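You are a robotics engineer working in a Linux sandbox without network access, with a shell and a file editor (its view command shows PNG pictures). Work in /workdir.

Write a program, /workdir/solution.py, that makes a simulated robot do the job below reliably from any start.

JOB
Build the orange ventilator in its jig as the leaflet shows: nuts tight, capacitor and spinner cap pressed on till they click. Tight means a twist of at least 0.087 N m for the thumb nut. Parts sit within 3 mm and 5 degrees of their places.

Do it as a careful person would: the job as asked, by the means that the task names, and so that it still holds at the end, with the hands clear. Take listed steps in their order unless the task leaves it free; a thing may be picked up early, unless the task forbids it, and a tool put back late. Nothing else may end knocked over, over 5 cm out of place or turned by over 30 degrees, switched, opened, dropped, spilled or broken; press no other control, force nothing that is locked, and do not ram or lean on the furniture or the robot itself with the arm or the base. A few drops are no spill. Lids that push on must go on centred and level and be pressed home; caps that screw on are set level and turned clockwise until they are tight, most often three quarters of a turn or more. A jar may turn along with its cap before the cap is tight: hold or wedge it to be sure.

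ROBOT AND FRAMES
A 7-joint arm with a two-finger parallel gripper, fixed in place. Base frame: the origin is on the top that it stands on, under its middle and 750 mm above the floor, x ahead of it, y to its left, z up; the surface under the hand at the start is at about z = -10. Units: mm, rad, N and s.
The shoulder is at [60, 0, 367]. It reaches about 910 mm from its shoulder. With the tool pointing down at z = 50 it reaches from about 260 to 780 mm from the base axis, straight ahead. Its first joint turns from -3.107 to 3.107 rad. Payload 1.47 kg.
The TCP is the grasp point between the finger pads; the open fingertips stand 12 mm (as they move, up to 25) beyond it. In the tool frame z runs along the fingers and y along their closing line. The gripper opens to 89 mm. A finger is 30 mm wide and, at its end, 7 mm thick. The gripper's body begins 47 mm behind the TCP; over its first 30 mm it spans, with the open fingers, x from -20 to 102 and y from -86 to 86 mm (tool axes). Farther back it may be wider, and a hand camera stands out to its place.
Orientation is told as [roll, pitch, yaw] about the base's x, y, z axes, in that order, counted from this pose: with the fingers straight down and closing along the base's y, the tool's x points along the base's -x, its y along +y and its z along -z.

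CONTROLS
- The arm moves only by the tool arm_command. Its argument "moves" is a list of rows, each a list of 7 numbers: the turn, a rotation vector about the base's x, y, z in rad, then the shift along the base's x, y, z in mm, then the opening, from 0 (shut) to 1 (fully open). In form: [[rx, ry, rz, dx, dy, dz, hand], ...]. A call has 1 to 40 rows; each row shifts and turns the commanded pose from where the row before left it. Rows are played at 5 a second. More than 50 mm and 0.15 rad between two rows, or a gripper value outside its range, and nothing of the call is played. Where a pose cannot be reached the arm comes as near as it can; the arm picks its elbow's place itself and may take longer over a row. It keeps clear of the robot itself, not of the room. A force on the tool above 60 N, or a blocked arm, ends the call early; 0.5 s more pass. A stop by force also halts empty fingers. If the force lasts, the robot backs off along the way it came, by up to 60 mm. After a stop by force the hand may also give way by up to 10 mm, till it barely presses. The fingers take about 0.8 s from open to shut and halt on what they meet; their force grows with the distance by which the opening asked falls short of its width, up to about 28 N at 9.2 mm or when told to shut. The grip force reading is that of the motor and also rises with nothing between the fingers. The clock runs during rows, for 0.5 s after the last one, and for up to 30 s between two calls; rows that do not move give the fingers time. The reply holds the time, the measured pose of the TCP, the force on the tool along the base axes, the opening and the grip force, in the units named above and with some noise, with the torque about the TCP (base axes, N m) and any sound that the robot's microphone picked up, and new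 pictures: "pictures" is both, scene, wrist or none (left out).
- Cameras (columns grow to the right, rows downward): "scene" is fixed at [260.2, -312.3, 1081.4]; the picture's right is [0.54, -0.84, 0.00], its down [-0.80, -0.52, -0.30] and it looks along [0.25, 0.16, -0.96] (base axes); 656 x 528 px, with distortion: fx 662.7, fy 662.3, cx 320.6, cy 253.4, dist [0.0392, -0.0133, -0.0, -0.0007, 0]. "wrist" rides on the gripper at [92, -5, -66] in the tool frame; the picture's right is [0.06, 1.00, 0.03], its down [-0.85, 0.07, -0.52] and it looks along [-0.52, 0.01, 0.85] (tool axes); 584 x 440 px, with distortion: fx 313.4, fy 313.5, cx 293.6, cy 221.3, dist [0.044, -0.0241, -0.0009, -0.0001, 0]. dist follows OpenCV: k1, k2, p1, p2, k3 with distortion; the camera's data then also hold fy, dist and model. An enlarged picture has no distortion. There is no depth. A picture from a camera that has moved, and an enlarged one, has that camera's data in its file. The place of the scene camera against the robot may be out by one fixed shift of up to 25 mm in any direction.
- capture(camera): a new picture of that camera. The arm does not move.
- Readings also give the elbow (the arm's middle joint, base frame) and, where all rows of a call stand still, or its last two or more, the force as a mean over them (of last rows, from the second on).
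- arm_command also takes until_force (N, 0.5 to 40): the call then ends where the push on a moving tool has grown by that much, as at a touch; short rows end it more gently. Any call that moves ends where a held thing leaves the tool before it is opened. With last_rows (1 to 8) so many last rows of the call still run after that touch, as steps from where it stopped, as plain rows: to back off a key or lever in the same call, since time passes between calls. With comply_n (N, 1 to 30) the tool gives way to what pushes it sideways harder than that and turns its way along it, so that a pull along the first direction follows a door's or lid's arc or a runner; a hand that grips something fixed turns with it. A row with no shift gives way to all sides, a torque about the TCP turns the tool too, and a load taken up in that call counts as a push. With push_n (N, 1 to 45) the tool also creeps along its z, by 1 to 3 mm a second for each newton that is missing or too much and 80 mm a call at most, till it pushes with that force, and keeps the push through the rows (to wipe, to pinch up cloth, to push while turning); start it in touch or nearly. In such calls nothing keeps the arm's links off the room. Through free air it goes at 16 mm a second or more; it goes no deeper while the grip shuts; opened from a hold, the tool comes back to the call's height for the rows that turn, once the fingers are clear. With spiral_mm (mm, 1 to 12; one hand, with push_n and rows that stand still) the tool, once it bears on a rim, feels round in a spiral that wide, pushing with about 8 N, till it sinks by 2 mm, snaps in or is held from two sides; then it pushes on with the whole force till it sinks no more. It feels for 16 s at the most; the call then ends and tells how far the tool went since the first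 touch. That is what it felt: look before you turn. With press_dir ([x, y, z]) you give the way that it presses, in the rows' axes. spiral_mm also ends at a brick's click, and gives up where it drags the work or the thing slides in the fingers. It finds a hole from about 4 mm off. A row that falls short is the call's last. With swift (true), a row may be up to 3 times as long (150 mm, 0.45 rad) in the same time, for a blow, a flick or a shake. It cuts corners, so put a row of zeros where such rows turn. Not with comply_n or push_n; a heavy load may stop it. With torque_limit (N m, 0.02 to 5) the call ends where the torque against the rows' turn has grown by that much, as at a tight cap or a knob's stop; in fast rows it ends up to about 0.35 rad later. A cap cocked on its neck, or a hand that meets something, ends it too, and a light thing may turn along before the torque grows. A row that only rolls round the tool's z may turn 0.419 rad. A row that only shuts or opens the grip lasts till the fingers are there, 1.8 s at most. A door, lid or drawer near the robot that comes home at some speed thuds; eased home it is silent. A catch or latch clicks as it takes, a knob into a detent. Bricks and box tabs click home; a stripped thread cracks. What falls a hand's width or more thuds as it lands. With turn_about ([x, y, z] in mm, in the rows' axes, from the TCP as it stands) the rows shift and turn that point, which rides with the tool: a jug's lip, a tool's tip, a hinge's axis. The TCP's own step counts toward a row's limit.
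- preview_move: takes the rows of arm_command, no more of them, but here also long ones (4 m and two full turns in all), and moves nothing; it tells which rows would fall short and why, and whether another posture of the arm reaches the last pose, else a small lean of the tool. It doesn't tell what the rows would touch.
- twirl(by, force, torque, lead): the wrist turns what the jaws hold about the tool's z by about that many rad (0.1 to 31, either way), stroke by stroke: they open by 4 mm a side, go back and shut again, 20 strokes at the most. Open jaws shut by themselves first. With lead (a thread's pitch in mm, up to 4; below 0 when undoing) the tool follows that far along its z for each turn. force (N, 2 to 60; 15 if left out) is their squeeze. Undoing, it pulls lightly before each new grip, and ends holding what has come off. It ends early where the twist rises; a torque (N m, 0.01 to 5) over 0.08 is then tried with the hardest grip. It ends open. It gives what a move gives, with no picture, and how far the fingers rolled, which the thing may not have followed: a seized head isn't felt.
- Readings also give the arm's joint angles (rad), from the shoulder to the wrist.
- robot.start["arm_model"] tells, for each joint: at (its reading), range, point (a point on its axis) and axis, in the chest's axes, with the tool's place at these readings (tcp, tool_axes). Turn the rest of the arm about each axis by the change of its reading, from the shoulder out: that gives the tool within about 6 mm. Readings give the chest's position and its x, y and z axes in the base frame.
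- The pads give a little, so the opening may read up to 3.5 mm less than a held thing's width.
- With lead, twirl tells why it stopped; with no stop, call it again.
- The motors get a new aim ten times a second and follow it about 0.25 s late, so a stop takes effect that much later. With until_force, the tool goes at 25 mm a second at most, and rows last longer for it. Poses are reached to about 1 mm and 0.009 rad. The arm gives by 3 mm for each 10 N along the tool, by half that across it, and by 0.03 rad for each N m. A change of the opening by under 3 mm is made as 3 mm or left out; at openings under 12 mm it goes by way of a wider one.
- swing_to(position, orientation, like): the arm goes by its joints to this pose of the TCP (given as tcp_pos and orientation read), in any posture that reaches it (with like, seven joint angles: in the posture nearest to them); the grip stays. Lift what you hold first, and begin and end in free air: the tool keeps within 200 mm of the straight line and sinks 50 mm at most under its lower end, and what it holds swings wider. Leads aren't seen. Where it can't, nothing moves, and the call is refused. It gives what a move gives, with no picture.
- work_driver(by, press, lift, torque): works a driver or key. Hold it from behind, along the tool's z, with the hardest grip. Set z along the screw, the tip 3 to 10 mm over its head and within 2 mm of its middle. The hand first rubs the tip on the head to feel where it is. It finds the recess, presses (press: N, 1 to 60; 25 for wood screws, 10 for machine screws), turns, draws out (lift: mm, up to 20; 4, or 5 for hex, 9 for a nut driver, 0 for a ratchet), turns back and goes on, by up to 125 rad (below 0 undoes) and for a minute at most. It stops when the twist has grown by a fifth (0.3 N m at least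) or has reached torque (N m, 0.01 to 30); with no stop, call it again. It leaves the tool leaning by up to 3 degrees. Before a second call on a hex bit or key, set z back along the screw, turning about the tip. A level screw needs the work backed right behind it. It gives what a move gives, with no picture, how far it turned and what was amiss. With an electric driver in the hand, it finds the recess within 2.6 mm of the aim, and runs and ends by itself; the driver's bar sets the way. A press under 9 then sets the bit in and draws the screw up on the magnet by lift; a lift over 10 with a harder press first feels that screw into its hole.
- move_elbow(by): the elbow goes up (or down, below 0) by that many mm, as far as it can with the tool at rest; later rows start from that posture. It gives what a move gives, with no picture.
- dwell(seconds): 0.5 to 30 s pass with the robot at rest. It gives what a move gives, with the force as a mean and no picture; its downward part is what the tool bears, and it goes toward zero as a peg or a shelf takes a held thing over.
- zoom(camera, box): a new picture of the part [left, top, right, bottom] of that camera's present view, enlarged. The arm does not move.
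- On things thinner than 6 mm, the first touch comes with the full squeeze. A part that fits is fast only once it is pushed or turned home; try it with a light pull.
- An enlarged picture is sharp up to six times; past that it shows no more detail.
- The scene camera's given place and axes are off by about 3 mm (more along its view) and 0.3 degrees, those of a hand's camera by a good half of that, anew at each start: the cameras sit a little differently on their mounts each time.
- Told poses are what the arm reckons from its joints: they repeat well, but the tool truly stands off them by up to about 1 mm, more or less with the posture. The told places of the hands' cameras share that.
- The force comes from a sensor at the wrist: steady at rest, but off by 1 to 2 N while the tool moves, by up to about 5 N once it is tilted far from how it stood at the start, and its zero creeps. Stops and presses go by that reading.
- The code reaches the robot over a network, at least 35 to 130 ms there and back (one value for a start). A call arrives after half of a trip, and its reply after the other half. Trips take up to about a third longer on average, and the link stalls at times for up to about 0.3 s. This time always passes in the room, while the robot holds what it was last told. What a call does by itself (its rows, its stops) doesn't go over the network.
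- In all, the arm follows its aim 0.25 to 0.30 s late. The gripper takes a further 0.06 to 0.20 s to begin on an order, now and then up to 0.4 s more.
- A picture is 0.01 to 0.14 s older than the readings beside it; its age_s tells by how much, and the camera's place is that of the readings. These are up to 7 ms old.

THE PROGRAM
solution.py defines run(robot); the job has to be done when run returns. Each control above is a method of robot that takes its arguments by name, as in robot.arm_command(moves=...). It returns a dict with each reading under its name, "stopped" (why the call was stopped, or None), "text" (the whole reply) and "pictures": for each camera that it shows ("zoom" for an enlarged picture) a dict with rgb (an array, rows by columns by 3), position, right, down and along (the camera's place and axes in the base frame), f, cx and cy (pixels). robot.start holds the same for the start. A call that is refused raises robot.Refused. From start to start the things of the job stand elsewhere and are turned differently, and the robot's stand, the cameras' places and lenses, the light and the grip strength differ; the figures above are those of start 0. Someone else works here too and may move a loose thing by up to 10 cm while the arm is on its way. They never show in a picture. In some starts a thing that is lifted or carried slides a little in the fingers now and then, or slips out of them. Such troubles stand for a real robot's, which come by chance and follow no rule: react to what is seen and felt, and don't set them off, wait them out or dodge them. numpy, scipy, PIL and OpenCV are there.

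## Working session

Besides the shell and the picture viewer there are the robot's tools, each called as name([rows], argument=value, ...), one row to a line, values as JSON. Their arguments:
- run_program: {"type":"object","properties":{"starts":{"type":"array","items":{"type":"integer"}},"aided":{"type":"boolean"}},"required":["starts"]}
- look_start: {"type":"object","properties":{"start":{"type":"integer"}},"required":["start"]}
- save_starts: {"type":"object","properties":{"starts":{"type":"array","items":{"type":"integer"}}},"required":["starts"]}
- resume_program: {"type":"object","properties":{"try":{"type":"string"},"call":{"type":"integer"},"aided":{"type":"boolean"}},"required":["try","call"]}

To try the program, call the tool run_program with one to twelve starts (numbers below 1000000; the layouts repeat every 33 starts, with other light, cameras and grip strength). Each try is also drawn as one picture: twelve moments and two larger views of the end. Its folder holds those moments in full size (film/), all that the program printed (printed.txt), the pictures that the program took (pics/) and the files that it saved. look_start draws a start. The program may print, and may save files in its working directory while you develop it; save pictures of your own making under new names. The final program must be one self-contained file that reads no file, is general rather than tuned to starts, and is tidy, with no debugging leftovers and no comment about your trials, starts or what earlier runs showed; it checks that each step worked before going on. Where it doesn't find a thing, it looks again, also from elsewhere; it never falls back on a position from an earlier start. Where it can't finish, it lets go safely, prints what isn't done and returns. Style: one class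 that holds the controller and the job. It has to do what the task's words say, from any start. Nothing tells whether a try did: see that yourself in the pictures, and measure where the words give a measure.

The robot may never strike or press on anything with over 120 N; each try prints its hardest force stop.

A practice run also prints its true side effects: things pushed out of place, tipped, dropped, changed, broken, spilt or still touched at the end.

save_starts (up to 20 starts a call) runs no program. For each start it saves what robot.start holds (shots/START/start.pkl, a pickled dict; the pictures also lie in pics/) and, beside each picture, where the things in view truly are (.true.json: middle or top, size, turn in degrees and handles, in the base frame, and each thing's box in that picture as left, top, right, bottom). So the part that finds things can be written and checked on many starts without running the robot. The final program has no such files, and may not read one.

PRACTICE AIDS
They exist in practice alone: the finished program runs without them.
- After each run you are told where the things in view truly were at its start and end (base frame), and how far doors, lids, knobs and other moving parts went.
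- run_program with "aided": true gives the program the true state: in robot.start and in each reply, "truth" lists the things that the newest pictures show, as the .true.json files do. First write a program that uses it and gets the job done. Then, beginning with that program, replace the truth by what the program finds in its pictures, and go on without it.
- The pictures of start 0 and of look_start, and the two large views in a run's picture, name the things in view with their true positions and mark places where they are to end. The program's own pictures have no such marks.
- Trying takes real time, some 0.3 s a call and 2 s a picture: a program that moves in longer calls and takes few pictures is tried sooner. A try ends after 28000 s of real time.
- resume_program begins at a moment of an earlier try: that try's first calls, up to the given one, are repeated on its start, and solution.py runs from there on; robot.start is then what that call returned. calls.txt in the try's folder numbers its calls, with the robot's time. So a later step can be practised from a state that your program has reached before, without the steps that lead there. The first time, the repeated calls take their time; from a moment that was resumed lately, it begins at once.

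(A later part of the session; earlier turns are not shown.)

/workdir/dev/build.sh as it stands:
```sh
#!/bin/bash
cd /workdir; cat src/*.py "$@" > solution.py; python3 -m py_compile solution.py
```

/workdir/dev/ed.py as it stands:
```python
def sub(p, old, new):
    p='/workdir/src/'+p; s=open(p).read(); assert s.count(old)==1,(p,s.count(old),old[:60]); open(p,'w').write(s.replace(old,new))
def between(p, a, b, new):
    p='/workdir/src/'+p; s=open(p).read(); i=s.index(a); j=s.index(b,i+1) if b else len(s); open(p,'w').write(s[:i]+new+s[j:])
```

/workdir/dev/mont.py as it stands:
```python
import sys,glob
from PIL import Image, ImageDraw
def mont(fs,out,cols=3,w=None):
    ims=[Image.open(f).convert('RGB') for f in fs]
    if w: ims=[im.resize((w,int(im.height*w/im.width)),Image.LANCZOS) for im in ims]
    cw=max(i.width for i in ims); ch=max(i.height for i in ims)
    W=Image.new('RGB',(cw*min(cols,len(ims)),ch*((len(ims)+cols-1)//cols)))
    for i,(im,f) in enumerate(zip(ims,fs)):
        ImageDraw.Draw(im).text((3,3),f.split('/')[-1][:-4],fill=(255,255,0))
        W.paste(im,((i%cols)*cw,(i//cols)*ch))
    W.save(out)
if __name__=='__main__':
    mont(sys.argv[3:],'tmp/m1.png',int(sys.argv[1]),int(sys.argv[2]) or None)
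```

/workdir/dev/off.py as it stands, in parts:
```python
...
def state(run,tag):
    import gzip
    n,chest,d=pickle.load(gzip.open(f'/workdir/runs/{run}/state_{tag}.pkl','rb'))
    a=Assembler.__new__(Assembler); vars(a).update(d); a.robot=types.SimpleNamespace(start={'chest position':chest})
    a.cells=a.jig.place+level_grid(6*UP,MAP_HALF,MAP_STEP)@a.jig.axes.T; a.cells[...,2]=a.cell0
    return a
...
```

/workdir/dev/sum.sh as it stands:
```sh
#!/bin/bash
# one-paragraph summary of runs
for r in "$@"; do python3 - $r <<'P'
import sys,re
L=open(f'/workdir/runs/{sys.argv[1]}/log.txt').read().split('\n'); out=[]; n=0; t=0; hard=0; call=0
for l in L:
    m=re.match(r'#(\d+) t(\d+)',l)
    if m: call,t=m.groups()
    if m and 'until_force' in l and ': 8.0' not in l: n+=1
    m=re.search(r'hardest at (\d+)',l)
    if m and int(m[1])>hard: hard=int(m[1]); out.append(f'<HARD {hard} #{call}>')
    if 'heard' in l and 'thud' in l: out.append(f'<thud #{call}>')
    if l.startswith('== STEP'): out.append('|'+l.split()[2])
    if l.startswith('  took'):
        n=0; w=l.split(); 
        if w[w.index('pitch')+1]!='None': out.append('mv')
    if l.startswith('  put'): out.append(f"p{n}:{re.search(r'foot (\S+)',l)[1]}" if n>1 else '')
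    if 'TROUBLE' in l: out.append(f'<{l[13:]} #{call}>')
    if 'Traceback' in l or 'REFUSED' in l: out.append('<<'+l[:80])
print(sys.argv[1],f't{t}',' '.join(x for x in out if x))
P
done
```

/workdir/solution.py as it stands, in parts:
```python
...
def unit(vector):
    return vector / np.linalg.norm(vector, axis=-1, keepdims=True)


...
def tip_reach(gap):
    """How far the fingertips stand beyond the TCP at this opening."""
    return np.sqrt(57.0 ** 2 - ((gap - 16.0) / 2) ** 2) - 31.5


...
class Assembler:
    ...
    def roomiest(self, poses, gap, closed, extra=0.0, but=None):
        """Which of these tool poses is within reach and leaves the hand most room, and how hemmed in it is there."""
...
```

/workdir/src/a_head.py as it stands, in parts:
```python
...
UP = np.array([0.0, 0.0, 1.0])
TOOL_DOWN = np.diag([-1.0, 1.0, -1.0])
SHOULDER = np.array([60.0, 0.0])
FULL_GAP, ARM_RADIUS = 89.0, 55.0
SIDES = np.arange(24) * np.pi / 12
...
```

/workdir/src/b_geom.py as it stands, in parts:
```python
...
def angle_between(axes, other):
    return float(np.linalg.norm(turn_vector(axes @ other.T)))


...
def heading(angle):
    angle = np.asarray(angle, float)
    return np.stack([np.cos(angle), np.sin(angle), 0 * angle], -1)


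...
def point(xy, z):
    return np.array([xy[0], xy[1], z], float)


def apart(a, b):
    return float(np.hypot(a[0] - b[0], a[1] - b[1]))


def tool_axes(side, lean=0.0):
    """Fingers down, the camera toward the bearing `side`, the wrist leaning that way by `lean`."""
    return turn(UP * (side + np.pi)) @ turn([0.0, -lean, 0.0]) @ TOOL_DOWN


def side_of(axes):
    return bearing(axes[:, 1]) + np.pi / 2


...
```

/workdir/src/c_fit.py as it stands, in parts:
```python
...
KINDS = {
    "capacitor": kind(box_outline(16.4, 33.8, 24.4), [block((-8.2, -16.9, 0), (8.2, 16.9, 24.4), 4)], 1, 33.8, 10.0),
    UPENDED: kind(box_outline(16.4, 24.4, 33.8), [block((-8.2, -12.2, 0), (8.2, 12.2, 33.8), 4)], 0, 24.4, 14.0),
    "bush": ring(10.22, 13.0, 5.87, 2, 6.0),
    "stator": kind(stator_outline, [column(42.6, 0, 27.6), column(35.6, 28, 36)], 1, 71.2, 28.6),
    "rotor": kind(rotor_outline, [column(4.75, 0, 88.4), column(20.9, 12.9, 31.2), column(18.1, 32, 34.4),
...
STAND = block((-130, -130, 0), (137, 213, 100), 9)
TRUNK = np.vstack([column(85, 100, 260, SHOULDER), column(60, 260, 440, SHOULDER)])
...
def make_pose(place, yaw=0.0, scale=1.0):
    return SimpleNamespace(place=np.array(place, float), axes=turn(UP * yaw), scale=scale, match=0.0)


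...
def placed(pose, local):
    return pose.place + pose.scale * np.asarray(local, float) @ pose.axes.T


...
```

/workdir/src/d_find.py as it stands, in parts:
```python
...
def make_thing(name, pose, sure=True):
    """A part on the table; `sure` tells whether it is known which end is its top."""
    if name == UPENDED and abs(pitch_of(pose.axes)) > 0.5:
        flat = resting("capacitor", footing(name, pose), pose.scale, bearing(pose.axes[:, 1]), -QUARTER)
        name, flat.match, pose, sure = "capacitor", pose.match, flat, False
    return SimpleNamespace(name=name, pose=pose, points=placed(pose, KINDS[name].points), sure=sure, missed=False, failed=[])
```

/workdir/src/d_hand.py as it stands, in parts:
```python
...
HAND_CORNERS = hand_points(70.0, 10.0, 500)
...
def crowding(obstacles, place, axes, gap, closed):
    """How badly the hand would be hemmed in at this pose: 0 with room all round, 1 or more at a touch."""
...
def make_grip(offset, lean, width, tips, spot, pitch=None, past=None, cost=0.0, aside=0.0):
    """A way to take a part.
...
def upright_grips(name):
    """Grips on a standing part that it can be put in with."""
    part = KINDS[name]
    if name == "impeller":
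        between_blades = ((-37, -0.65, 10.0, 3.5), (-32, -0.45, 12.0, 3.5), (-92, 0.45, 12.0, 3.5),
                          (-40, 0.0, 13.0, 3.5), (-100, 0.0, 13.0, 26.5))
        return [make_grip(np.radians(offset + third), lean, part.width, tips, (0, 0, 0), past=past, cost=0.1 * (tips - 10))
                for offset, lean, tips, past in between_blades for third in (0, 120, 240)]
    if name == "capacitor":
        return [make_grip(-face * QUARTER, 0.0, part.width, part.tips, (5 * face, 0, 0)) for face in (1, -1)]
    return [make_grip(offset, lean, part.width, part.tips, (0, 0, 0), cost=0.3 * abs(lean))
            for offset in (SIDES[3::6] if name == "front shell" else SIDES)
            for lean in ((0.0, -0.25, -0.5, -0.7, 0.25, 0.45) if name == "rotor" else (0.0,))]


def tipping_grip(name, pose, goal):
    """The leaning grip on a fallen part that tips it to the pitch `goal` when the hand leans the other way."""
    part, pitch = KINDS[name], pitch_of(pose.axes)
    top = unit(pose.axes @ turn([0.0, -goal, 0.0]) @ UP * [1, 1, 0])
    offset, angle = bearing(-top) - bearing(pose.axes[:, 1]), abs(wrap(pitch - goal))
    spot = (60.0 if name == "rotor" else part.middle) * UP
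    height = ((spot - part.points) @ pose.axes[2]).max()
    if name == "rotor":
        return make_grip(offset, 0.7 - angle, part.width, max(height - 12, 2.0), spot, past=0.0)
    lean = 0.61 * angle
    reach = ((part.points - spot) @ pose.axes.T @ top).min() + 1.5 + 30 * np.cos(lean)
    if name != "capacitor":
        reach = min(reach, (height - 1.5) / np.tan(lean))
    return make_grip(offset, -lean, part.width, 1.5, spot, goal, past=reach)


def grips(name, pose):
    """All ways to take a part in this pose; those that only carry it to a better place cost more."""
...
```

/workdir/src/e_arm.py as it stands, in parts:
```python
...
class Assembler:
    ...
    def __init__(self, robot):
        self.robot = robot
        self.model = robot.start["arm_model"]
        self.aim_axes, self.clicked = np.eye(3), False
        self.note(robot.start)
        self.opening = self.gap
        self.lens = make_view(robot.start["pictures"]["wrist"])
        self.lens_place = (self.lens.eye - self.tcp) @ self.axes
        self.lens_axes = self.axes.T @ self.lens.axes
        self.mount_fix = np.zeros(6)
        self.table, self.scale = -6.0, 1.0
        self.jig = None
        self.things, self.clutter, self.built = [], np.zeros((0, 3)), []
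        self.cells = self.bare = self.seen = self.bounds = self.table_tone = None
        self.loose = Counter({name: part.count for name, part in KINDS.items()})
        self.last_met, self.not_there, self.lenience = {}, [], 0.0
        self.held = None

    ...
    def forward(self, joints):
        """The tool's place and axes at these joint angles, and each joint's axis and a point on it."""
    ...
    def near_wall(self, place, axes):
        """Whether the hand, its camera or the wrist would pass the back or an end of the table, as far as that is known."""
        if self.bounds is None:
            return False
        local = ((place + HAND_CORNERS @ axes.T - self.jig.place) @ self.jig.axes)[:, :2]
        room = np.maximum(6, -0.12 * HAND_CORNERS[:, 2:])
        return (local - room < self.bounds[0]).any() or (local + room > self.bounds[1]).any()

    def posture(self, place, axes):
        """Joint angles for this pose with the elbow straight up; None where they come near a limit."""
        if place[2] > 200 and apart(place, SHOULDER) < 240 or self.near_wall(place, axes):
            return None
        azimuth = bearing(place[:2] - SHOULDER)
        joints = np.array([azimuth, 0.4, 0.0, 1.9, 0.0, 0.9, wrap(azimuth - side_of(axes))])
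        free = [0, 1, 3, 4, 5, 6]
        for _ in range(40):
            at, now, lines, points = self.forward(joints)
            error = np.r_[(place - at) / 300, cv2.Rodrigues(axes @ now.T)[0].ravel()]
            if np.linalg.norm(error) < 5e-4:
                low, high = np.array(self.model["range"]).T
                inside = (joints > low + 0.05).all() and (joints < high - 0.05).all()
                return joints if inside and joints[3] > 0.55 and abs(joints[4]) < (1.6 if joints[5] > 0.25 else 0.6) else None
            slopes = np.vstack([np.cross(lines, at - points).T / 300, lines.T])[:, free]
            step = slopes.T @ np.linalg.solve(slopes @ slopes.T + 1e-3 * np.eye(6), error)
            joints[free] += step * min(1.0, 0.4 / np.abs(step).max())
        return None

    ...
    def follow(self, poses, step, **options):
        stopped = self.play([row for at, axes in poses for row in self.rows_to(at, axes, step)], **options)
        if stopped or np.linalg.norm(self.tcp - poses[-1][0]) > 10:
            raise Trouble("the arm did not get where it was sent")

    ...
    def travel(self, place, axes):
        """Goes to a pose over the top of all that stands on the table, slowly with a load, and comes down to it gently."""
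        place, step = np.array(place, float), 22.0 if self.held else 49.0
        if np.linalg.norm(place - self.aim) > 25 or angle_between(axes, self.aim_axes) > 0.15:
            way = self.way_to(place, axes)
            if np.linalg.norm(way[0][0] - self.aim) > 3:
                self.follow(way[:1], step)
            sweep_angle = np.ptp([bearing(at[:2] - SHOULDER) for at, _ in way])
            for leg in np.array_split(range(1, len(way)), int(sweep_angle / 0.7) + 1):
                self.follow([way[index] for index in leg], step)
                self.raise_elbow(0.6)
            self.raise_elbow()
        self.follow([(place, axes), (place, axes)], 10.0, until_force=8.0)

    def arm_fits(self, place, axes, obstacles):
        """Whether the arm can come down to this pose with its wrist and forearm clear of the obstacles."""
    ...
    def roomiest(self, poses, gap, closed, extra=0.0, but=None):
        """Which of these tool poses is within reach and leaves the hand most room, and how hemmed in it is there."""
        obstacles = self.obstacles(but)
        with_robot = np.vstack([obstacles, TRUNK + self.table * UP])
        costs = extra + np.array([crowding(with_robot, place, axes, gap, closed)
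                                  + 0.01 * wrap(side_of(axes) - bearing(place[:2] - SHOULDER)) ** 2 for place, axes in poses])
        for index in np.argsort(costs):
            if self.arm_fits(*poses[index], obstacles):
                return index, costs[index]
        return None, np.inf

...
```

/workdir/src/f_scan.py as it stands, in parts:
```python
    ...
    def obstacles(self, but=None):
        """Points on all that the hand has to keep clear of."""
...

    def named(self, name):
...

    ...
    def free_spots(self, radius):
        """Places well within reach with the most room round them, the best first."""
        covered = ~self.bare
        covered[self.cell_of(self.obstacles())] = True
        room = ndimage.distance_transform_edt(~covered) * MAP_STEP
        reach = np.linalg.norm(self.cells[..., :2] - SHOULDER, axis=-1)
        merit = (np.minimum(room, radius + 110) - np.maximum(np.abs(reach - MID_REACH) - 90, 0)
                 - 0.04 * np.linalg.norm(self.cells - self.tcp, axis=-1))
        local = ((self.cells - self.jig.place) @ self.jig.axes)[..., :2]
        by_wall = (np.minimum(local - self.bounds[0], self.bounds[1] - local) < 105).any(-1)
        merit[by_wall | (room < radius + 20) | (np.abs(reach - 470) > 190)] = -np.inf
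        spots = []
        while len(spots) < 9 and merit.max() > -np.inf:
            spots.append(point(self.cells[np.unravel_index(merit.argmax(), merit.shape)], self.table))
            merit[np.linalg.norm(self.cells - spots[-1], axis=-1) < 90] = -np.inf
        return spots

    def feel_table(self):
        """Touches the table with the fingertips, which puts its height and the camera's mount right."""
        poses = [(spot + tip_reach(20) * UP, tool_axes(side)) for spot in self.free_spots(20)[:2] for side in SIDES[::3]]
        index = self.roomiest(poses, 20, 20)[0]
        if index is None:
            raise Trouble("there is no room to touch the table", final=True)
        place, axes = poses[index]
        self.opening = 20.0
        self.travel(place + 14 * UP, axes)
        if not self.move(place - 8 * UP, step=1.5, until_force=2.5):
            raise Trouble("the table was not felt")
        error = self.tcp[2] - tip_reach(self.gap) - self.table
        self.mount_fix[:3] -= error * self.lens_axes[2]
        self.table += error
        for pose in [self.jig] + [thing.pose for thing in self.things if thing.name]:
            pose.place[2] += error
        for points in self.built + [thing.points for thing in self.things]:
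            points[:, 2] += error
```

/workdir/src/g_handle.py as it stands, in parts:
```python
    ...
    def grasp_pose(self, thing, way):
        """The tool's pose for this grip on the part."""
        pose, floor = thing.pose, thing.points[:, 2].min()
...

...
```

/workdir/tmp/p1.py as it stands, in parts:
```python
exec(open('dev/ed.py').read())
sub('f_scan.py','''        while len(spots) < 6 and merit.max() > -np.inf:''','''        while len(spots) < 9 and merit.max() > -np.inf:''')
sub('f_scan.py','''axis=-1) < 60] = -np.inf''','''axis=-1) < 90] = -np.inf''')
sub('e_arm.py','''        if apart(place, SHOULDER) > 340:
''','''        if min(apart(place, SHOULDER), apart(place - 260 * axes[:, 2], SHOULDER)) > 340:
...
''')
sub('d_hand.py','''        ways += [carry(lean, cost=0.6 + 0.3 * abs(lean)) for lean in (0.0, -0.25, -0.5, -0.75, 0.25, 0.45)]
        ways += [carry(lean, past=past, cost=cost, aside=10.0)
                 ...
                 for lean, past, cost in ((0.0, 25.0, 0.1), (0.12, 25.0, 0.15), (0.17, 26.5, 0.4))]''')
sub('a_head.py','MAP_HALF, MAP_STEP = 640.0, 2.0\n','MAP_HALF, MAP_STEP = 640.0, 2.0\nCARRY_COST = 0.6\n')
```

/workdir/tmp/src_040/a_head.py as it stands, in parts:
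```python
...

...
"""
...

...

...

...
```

View /workdir/tmp/m2.png

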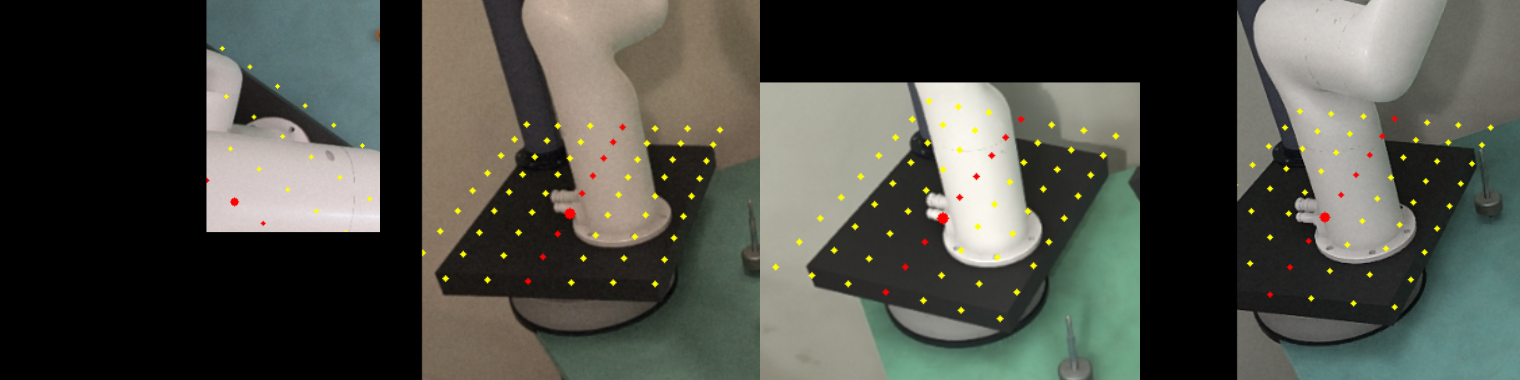

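```bash
cd /workdir && cat > tmp/r7.py <<'E'
exec(open('dev/off.py').read())
a=state('063_start87',0); M=np.array([-90,145.])
for q in [(2.862,-0.028,-0.827,2.562,-0.038,0.595,0.101),(3.0,-0.012,-0.969,2.587,-0.024,0.562,0.162),(2.66,-0.902,-0.424,2.546,-0.473,1.539,2.073)]:
    at,ax,l,P=a.forward(np.array(q)); print(P[3],P[4],'arm',np.linalg.norm(np.linspace(P[3],P[4],9)[:,:2]-M,axis=1).min().round(),'hand',np.linalg.norm((at+HAND_CORNERS@ax.T)[:,:2]-M,axis=1).min().round())
t=a.named('rotor')[0]; t.pose.place[:2]=156.7,189.2; t.points=placed(t.pose,KINDS['rotor'].points); ob=a.obstacles(t); wr=np.vstack([ob,TRUNK+a.table*UP]); R=[]
for w in grips('rotor',t.pose):
    p,ax=a.grasp_pose(t,w); q=a.posture(p,ax); q2=a.posture(p+70*UP,ax)
    if q is not None and q2 is not None: R.append((round(crowding(wr,p,ax,21.5,9.5)+w.cost,2),round(side_of(ax),2),w.lean,round(float(w.past)),p.round(),q[[1,3,4,5,6]]))
for r in sorted(R,key=lambda r:r[0])[:14]: print(*r)
E
python3 tmp/r7.py; ls runs | grep -E "start(21|54)$"
```

```text
051_start21
059_start54Traceback (most recent call last):
  File "/workdir/tmp/r7.py", line 2, in <module>
    a=state('063_start87',0); M=np.array([-90,145.])
  File "<string>", line 70, in state
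    binary_file = GzipFile(filename, gz_mode, compresslevel)
    fileobj = self.myfileobj = builtins.open(filename, mode or 'rb')
                               ~~~~~~~~~~~~~^^^^^^^^^^^^^^^^^^^^^^^^
FileNotFoundError: [Errno 2] No such file or directory: '/workdir/runs/063_start87/state_0.pkl'
```

```bash
cd /workdir && ls runs/063_start87 | grep -v jpg | tr '\n' ' '; ls runs/061_start3 | grep -v jpg| tr '\n' ' '; ls runs/058_start22 | grep -v jpg| tr '\n' ' '; tail -5 dev/harness.py | cut -c1-150; head -3 dev/t1.py | cut -c1-120; cat runs/051_start21/printed.txt | head
```

```text
calls.txt film film.png log.txt pics printed.txt solution.py calls.txt film film.png log.txt pics printed.txt solution.py state_0.pkl calls.txt film film.png log.txt pics printed.txt solution.py state_0.pkl state_1.pkl state_10.pkl state_11.pkl state_12.pkl state_13.pkl state_14.pkl state_15.pkl state_16.pkl state_17.pkl state_2.pkl state_3.pkl state_4.pkl state_5.pkl state_6.pkl state_7.pkl state_8.pkl state_9.pkl     fit([a.view_of(part.outline, pose, 8)], part.outline, pose, freedom(across=0.5, up=3))
def steps(a, which):
    for k in which:
        a.attempt(a.do, STEPS[k]); seen_seated(a, STEPS[k]); save_state(a, k + 1)
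traced('scan_jig', lambda a, r, n: '  scan_jig ' + str([(((t.pose.place - a.jig.place) @ a.jig.axes).round(), round(t.pose.match, 2), round(pitch_of(t
traced('do', lambda a, r, s: save_state(a, [k for k, x in enumerate(STEPS) if x is s][0] + 1) or '')
traced('feel_table', lambda a, r: save_state(a, 0) or '')
def ending(a):
The ventilator is built.
```

```bash
cd /workdir && python3 - <<'E'
s=open('tmp/r7.py').read()
s=s.replace("a=state('063_start87',0);","a=state('058_start22',0); a.bounds=None; a.table=-2.4; a.scale=1.003;").replace("t=a.named('rotor')[0]; t.pose.place[:2]=156.7,189.2; t.points=placed(t.pose,KINDS['rotor'].points); ob=a.obstacles(t)","t=make_thing('rotor',make_pose((156.7,189.2,-2.4),0,1.003)); ob=STAND")
open('tmp/r7.py','w').write(s)
E
python3 tmp/r7.py
```

```text
[ 44.52  44.8  661.03] [-74.98 272.41 421.73] arm 73.0 hand 137.0
[ 40.29  46.67 660.48] [-72.02 267.74 411.76] arm 72.0 hand 134.0
[247.61 -73.47 586.33] [  1.14 174.36 620.73] arm 96.0 hand 12.0
2.31 3.14 -0.7 3 [165. 189.  85.] [ 0.24  2.68  0.57  0.88 -2.96]
2.89 3.4 -0.7 3 [164. 191.  85.] [ 0.28  2.61  0.42  0.92 -2.99]
2.98 2.88 -0.7 3 [164. 187.  85.] [ 0.2   2.76  0.76  0.82 -2.95]
2.99 2.88 -0.5 4 [159. 189.  85.] [ 0.05  2.89  0.81  0.62 -2.84]
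3.09 3.14 -0.5 4 [159. 189.  85.] [ 0.09  2.83  0.61  0.67 -2.88]
3.39 3.67 -0.5 4 [159. 191.  85.] [ 0.14  2.74  0.29  0.74 -2.99]
3.4 3.4 -0.5 4 [159. 190.  85.] [ 0.12  2.78  0.44  0.71 -2.93]
3.54 -0.26 0.45 4 [158. 189.  85.] [0.02 2.92 0.82 0.56 0.34]
3.6 0.26 0.45 4 [158. 190.  85.] [0.08 2.82 0.45 0.65 0.23]
3.61 -0.0 0.45 4 [158. 189.  85.] [0.05 2.87 0.62 0.61 0.29]
3.67 3.14 -0.25 8 [156. 189.  84.] [-0.04  2.99  0.61  0.38 -2.69]
3.67 -0.0 0.25 8 [156. 189.  84.] [-0.04  3.    0.61  0.38  0.45]
3.94 2.62 -0.7 3 [164. 185.  85.] [ 0.15  2.85  0.97  0.77 -2.95]
4.07 0.52 0.45 4 [158. 190.  85.] [0.11 2.79 0.3  0.68 0.17]
```

```bash
cd /workdir && cat > /tmp/e1.py <<'E'
exec(open('/workdir/dev/ed.py').read())
sub('a_head.py','''SHOULDER = np.array([60.0, 0.0])
''','''SHOULDER, MAST = np.array([60.0, 0.0]), np.array([-90.0, 145.0])  # the mast stands on the robot's own plate
''')
sub('d_hand.py','''    return [make_grip(offset, lean, part.width, part.tips, (0, 0, 0), cost=0.3 * abs(lean))
            for offset in (SIDES[3::6] if name == "front shell" else SIDES)
            for lean in ((0.0, -0.25, -0.5, -0.7, 0.25, 0.45) if name == "rotor" else (0.0,))]
''','''    if name == "rotor":
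        deep = [(lean, part.tips, None, 0.0) for lean in (0.0, -0.25, -0.5, -0.7, 0.25, 0.45)]
        shallow = [(lean, part.tips - 5, 30 * np.cos(lean) - 8, 0.15) for lean in (0.0, -0.3, -0.5, -0.7, 0.3, 0.45)]
        return [make_grip(offset, lean, part.width, tips, (0, 0, 0), past=past, cost=cost + 0.3 * abs(lean))
                for offset in SIDES for lean, tips, past, cost in deep + shallow]
    return [make_grip(offset, 0.0, part.width, part.tips, (0, 0, 0))
            for offset in (SIDES[3::6] if name == "front shell" else SIDES)]
''')
sub('e_arm.py','''None where they come near a limit."""
        if place[2] > 200 and apart(place, SHOULDER) < 240 or self.near_wall(place, axes):
            return None
''','''None where they come near a limit, or the arm near the mast."""
        if place[2] > 200 and apart(place, SHOULDER) < 240 or self.near_wall(place, axes):
            return None
''')
sub('e_arm.py','''                return joints if inside and joints[3] > 0.55 and abs(joints[4]) < (1.6 if joints[5] > 0.25 else 0.6) else None
''','''                easy = joints[3] > 0.55 and abs(joints[4]) < (1.6 if joints[5] > 0.25 else 0.6)
                arm = np.vstack([np.linspace(points[4], end, 6) for end in (points[3], place, place + axes @ self.lens_place)])
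                return joints if inside and easy and cdist(arm[:, :2], [MAST]).min() > ARM_RADIUS + 42 else None
''')
sub('e_arm.py','''        self.last_met, self.not_there, self.lenience = {}, [], 0.0
''','''        self.last_met, self.not_there, self.not_reached, self.lenience = {}, [], [], 0.0
''')
sub('e_arm.py','''        place, step = np.array(place, float), 22.0 if self.held else 49.0
''','''        place, step = np.array(place, float), 22.0 if self.held else 49.0
        self.not_reached.append((place, axes))
''')
sub('e_arm.py','''        self.follow([(place, axes), (place, axes)], 10.0, until_force=8.0)
''','''        self.follow([(place, axes), (place, axes)], 10.0, until_force=8.0)
        self.not_reached.pop()
''')
sub('e_arm.py','''        for index in np.argsort(costs):
''','''        for at, turned in self.not_reached:
            costs += [0.15 * np.exp(-apart(place, at) / 40 - angle_between(axes, turned)) for place, axes in poses]
        for index in np.argsort(costs):
''')
E
python3 /tmp/e1.py; python3 tmp/r7.py | sed -n 4,10p; awk 'length>130 {print FILENAME":"FNR}' src/*.py; dev/build.sh dev/harness.py dev/t1.py
```

```text
0.24 2.88 -0.3 21 [170. 186.  79.] [ 0.    2.97  0.81  0.39 -2.71]
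0.24 3.14 -0.3 21 [171. 189.  79.] [ 0.03  2.93  0.61  0.43 -2.78]
0.24 3.4 -0.3 21 [170. 193.  79.] [ 0.05  2.9   0.44  0.47 -2.85]
0.24 -0.26 0.3 21 [170. 186.  79.] [0.   2.97 0.81 0.39 0.43]
0.24 -0.0 0.3 21 [171. 189.  79.] [0.02 2.93 0.61 0.43 0.36]
0.24 0.26 0.3 21 [170. 193.  79.] [0.05 2.9  0.44 0.47 0.29]
0.29 -0.26 0.45 19 [173. 185.  80.] [0.07 2.89 0.79 0.56 0.31]
```

run_program(starts=[62,87,29,54], aided=true)

```text
start 62: the program ran to its end; ended at 95 s after 69 calls; force stops 0; side effects: none; picture: runs/064_start62/film.png
truly, at the start (base frame, mm): bronze bush middle [320.0, 448.0, 6.0], turned -170.0 degrees; bronze bush middle [-4.0, 307.0, 6.0], turned -81.0 degrees; wound stator middle [218.0, 86.0, 18.0], turned -163.0 degrees; motor rotor middle [175.0, 286.0, 62.0], turned -124.0 degrees; nylon spacer middle [314.0, 414.0, 5.0], turned 159.0 degrees; front shell middle [158.0, 384.0, 24.0], turned 175.0 degrees; black grommet middle [552.0, 273.0, 4.0], turned 62.0 degrees; black grommet middle [486.0, 142.0, 4.0], turned 86.0 degrees; black grommet middle [409.0, 391.0, 4.0], turned 98.0 degrees; fan impeller middle [518.0, 406.0, 10.0], turned 11.0 degrees; thumb nut middle [101.0, 268.0, 6.0], turned -83.0 degrees; thumb nut middle [677.0, 227.0, 6.0], turned -16.0 degrees; thumb nut middle [444.0, 18.0, 6.0], turned -155.0 degrees; thumb nut middle [364.0, 444.0, 6.0], turned 39.0 degrees; run capacitor middle [403.0, 142.0, 8.0], turned 52.0 degrees; spinner cap middle [314.0, 110.0, 11.0], turned 135.0 degrees
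truly, at the end (base frame, mm): bronze bush middle [320.0, 448.0, 6.0], turned -170.0 degrees; bronze bush middle [-4.0, 307.0, 6.0], turned -81.0 degrees; wound stator middle [218.0, 86.0, 18.0], turned -163.0 degrees; motor rotor middle [175.0, 286.0, 62.0], turned -124.0 degrees; nylon spacer middle [314.0, 414.0, 5.0], turned 159.0 degrees; front shell middle [158.0, 384.0, 24.0], turned 175.0 degrees; black grommet middle [552.0, 273.0, 4.0], turned 62.0 degrees; black grommet middle [249.0, 367.0, 4.0], turned -131.0 degrees; black grommet middle [486.0, 142.0, 4.0], turned 86.0 degrees; black grommet middle [409.0, 391.0, 4.0], turned 98.0 degrees; fan impeller middle [518.0, 406.0, 10.0], turned 11.0 degrees; thumb nut middle [101.0, 268.0, 6.0], turned -83.0 degrees; thumb nut middle [677.0, 227.0, 6.0], turned -16.0 degrees; thumb nut middle [444.0, 18.0, 6.0], turned -155.0 degrees; thumb nut middle [364.0, 444.0, 6.0], turned 39.0 degrees; run capacitor middle [403.0, 142.0, 8.0], turned 52.0 degrees
Stopped: there is no room to touch the table. Not done: capacitor, bush, stator, rotor, spacer, bush, front shell, grommet, grommet, grommet, grommet, nut, nut, nut, nut, impeller, cap.

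start 87: the simulator could not run this start; take another

start 29: the program ran to its end; ended at 102 s after 79 calls; force stops 0; side effects: none; picture: runs/064_start29/film.png
truly, at the start (base frame, mm): bronze bush middle [321.0, 448.0, 6.0], turned -170.0 degrees; bronze bush middle [-4.0, 307.0, 6.0], turned -81.0 degrees; wound stator middle [218.0, 85.0, 18.0], turned -163.0 degrees; motor rotor middle [175.0, 286.0, 62.0], turned -124.0 degrees; nylon spacer middle [314.0, 414.0, 5.0], turned 159.0 degrees; front shell middle [158.0, 384.0, 24.0], turned 175.0 degrees; black grommet middle [552.0, 273.0, 4.0], turned 62.0 degrees; black grommet middle [249.0, 367.0, 4.0], turned -131.0 degrees; black grommet middle [486.0, 141.0, 4.0], turned 86.0 degrees; black grommet middle [409.0, 391.0, 4.0], turned 98.0 degrees; fan impeller middle [519.0, 406.0, 10.0], turned 11.0 degrees; thumb nut middle [101.0, 268.0, 6.0], turned -83.0 degrees; thumb nut middle [677.0, 227.0, 6.0], turned -16.0 degrees; thumb nut middle [444.0, 17.0, 6.0], turned -155.0 degrees; thumb nut middle [364.0, 444.0, 6.0], turned 39.0 degrees; run capacitor middle [403.0, 142.0, 8.0], turned 52.0 degrees
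truly, at the end (base frame, mm): bronze bush middle [321.0, 448.0, 6.0], turned -170.0 degrees; bronze bush middle [-4.0, 307.0, 6.0], turned -81.0 degrees; wound stator middle [218.0, 85.0, 18.0], turned -163.0 degrees; motor rotor middle [175.0, 286.0, 62.0], turned -124.0 degrees; nylon spacer middle [314.0, 414.0, 5.0], turned 159.0 degrees; front shell middle [158.0, 384.0, 24.0], turned 175.0 degrees; black grommet middle [552.0, 273.0, 4.0], turned 62.0 degrees; black grommet middle [249.0, 367.0, 4.0], turned -131.0 degrees; black grommet middle [486.0, 141.0, 4.0], turned 86.0 degrees; black grommet middle [409.0, 391.0, 4.0], turned 98.0 degrees; fan impeller middle [519.0, 406.0, 10.0], turned 11.0 degrees; thumb nut middle [101.0, 268.0, 6.0], turned -83.0 degrees; thumb nut middle [677.0, 227.0, 6.0], turned -16.0 degrees; thumb nut middle [444.0, 17.0, 6.0], turned -155.0 degrees; thumb nut middle [364.0, 444.0, 6.0], turned 39.0 degrees; run capacitor middle [403.0, 142.0, 8.0], turned 52.0 degrees
Stopped: there is no room to touch the table. Not done: capacitor, bush, stator, rotor, spacer, bush, front shell, grommet, grommet, grommet, grommet, nut, nut, nut, nut, impeller, cap.

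start 54: the simulator could not run this start; take another
```

```bash
cd /workdir && ls -d runs/064*; for s in 87 54; do ls runs/064_start$s 2>/dev/null | grep -v jpg | tr '\n' ' '; tail -3 runs/064_start$s/log.txt 2>/dev/null | cut -c1-200; done; df -h /workdir /tmp | cat; du -sh runs; free -m | head -2; tail -12 runs/064_start62/log.txt | grep -v "^  id" | cut -c1-140 | head -8
```

```text
runs/064_start29
runs/064_start54
runs/064_start62
runs/064_start87
log.txt pics printed.txt solution.py state_0.pkl state_1.pkl state_10.pkl state_11.pkl state_12.pkl state_13.pkl state_14.pkl state_15.pkl state_16.pkl state_17.pkl state_2.pkl state_3.pkl state_4.pkl state_5.pkl state_6.pkl state_7.pkl state_8.pkl state_9.pkl #630 t1708 arm_c4  p[499.7, -64.6, 237.6] e[0.0,0.0,1.0] r[2,-1,4] F[-0.8, 0.4, 0.2] gap88.8 gf0.1 q3=0.0 
#631 t1709 arm_c2  p[499.9, -64.5, 257.1] e[0.2,0.1,-0.6] r[2,-1,4] F[-0.5, 0.7, 0.2] gap88.8 gf0.1 q3=0.0 
#632 t1710 arm_c1  p[500.0, -64.4, 256.9] e[0.1,0.1,-0.2] r[2,-1,4] F[-0.8, 0.5, 0.2] gap88.8 gf0.1 q3=0.0 
log.txt pics printed.txt solution.py state_0.pkl state_1.pkl state_10.pkl state_11.pkl state_12.pkl state_13.pkl state_14.pkl state_15.pkl state_16.pkl state_2.pkl state_3.pkl state_4.pkl state_5.pkl state_6.pkl state_7.pkl state_8.pkl state_9.pkl   f100 check_load cap m0.61 at [473.51 -45.53 158.23] moved [-0.01  0.11 -0.5 ] turn [-0.  -0.1 -0. ] s0.997 
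  f101 sight_seat  m0.49 at [473.7  -44.68 110.05] moved [-0.14  0.28  0.  ] turn [0. 0. 0.] s1.007 
#574 t1666 arm_c4  p[473.4, -44.0, 173.8] e[-0.4,0.6,0.4] r[0,1,-2] F[0.6, 0.5, 0.1] gap28.3 gf28.0 q3=0.2 
Filesystem      Size  Used Avail Use% Mounted on
/dev/vda        252G  8.3G   73G  11% /
/dev/vda        252G  8.3G   73G  11% /
6.8G	runs
               total        used        free      shared  buff/cache   available
Mem:            3984         307        3723          13         154        3676
#58 t77 arm_c2  p[62.3, 242.5, 401.2] e[0.0,0.0,-0.2] r[3,-1,-3] F[-0.1, -0.5, 0.3] gap88.8 gf0.0 q3=0.2 
#59 t78 arm_c1  p[62.3, 242.5, 401.3] e[0.0,0.0,0.1] r[3,-1,-3] F[0.2, -0.4, 0.6] gap88.8 gf0.2 q3=0.2 
#60 t82 arm_c13  p[306.3, 318.8, 204.6] e[-0.4,1.5,-0.3] r[2,3,1] F[-0.1, -0.1, -0.4] gap88.8 gf0.1 q3=0.6 
#61 t83 swing0  p[305.9, 318.6, 204.5] e[-0.4,-0.2,-0.1] r[3,2,-3] F[0.0, -0.2, -0.3] gap88.8 gf0.0 q3=0.2 
#62 t84 arm_c2 {'until_force': 8.0} p[307.6, 317.5, 205.6] e[0.9,0.2,0.7] r[3,2,-3] F[0.0, -0.4, -0.4] gap88.8 gf0.1 q3=0.2 
  peek f14
#64 t90 arm_c26  p[357.4, 297.2, 204.6] e[-0.5,-0.3,-0.3] r[-1,3,0] F[0.1, -0.2, -0.5] gap88.8 gf0.2 q3=0.1 
#65 t91 arm_c2 {'until_force': 8.0} p[357.8, 297.7, 205.4] e[-0.1,0.2,0.5] r[-1,3,1] F[0.0, -0.2, -0.4] gap88.8 gf0.1 q3=0.1 
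```

```bash
cd /workdir && dev/sum.sh 064_start87 064_start54; grep -hE "took rotor|put rotor|check_load rotor" runs/064_start{87,54}/log.txt | sed -e 's/  */ /g' -e 's/ at \[[^]]*\]//' | cut -c1-150; cat > tmp/r8.py <<'E'
exec(open('dev/off.py').read())
a=state('058_start22',0); a.bounds=None
for r in (280,340,400,500,600):
    print(r,[ (az,sum(a.posture(point(SHOULDER,20)+r*heading(az),tool_axes(s)) is not None and a.posture(point(SHOULDER,90)+r*heading(az),tool_axes(s)) is not None for s in SIDES[::3])) for az in (1.6,1.7,1.8,1.9,2.0,-0.8)])
E
python3 tmp/r8.py; ls runs/064_start62/pics | grep wrist.png | tr '\n' ' '; python3 dev/mont.py 3 520 $(ls runs/064_start62/pics/*wrist.png | tail -3)
```

```text
064_start87 t1710 |0 mv mv |1 |2 |3 |4 |5 |6 p2:50.7 |7 p7:83.7 |8 |9 |10 <the grommet is not where it was #375> |10 p4:84.1 |11 p2:98.5 |12 |13 mv |14 |15 p2:113.0 |16
064_start54 t1666 |0 mv mv |1 |2 |3 p2:21.5 |4 |5 |6 p2:50.4 |7 |8 |9 p2:83.2 |10 |11 p2:98.0 |12 |13 |14 mv |15 p2:110.3 |16
 took rotor off -75 lean 0.30 tips 53.0 pitch None gap 9.5 held [ 9.38 0.3 82.75]
 f34 check_load rotor m0.68 moved [-1.11 0.02 -0.75] turn [0. 1.2 0. ] s0.999 true-est [1.2 0.1 2.2] tilt 0 foot 79.0
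 put rotor foot 21.6 (home 22.9) aside [0.81 0.1 ]
 took rotor off -75 lean 0.30 tips 53.0 pitch None gap 9.6 held [ 9.26 0.03 83.85]
 f34 check_load rotor m0.67 moved [-1.31 0.2 -5.33] turn [ 0. 1.3 -0. ] s1.005 true-est [1.6 0.3 1.8] tilt 0 foot 75.0
 f36 check_load rotor m0.65 moved [ 0.5 -0.04 0.14] turn [-0. -0.3 0. ] s1.008 true-est [ 1.2 -0.1 1.6] tilt 0 foot 80.0
 put rotor foot 21.5 (home 22.9) aside [-0.15 -0.39]
280 [(1.6, 7), (1.7, 6), (1.8, 6), (1.9, 0), (2.0, 0), (-0.8, 7)]
340 [(1.6, 7), (1.7, 7), (1.8, 8), (1.9, 0), (2.0, 0), (-0.8, 7)]
400 [(1.6, 7), (1.7, 7), (1.8, 8), (1.9, 0), (2.0, 0), (-0.8, 7)]
500 [(1.6, 7), (1.7, 7), (1.8, 8), (1.9, 0), (2.0, 0), (-0.8, 7)]
600 [(1.6, 7), (1.7, 7), (1.8, 8), (1.9, 8), (2.0, 0), (-0.8, 7)]
000_wrist.png 004_wrist.png 032_wrist.png 055_wrist.png 066_wrist.png 
```

View /workdir/tmp/m1.png

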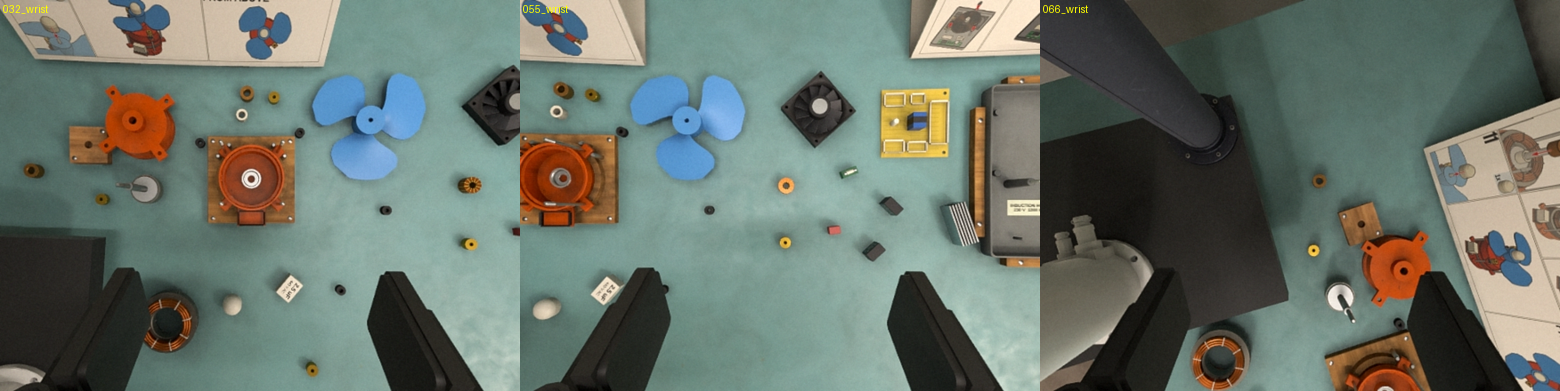

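```bash
cd /workdir && cat > /tmp/e1.py <<'E'
exec(open('/workdir/dev/ed.py').read())
sub('f_scan.py','''        merit[by_wall | (room < radius + 20) | (np.abs(reach - 470) > 190)] = -np.inf
''','''        by_mast = (self.cells[..., :2] - SHOULDER) @ unit(MAST - SHOULDER) > 0.6 * reach
        merit[by_wall | by_mast | (room < radius + 20) | (np.abs(reach - 470) > 190)] = -np.inf
''')
sub('f_scan.py','''        poses = [(spot + tip_reach(20) * UP, tool_axes(side)) for spot in self.free_spots(20)[:2] for side in SIDES[::3]]
        index = self.roomiest(poses, 20, 20)[0]
''','''        poses = [(spot + tip_reach(20) * UP, tool_axes(side)) for spot in self.free_spots(20) for side in SIDES[::3]]
        index = self.roomiest(poses, 20, 20, 0.002 * np.arange(len(poses)))[0]
''')
E
python3 /tmp/e1.py; dev/build.sh; cp solution.py tmp/final_v4.py; rm -rf runs/0[0-3]*/pics runs/0[0-3]*/film; du -sh runs
```

```text
5.9G	runs
```

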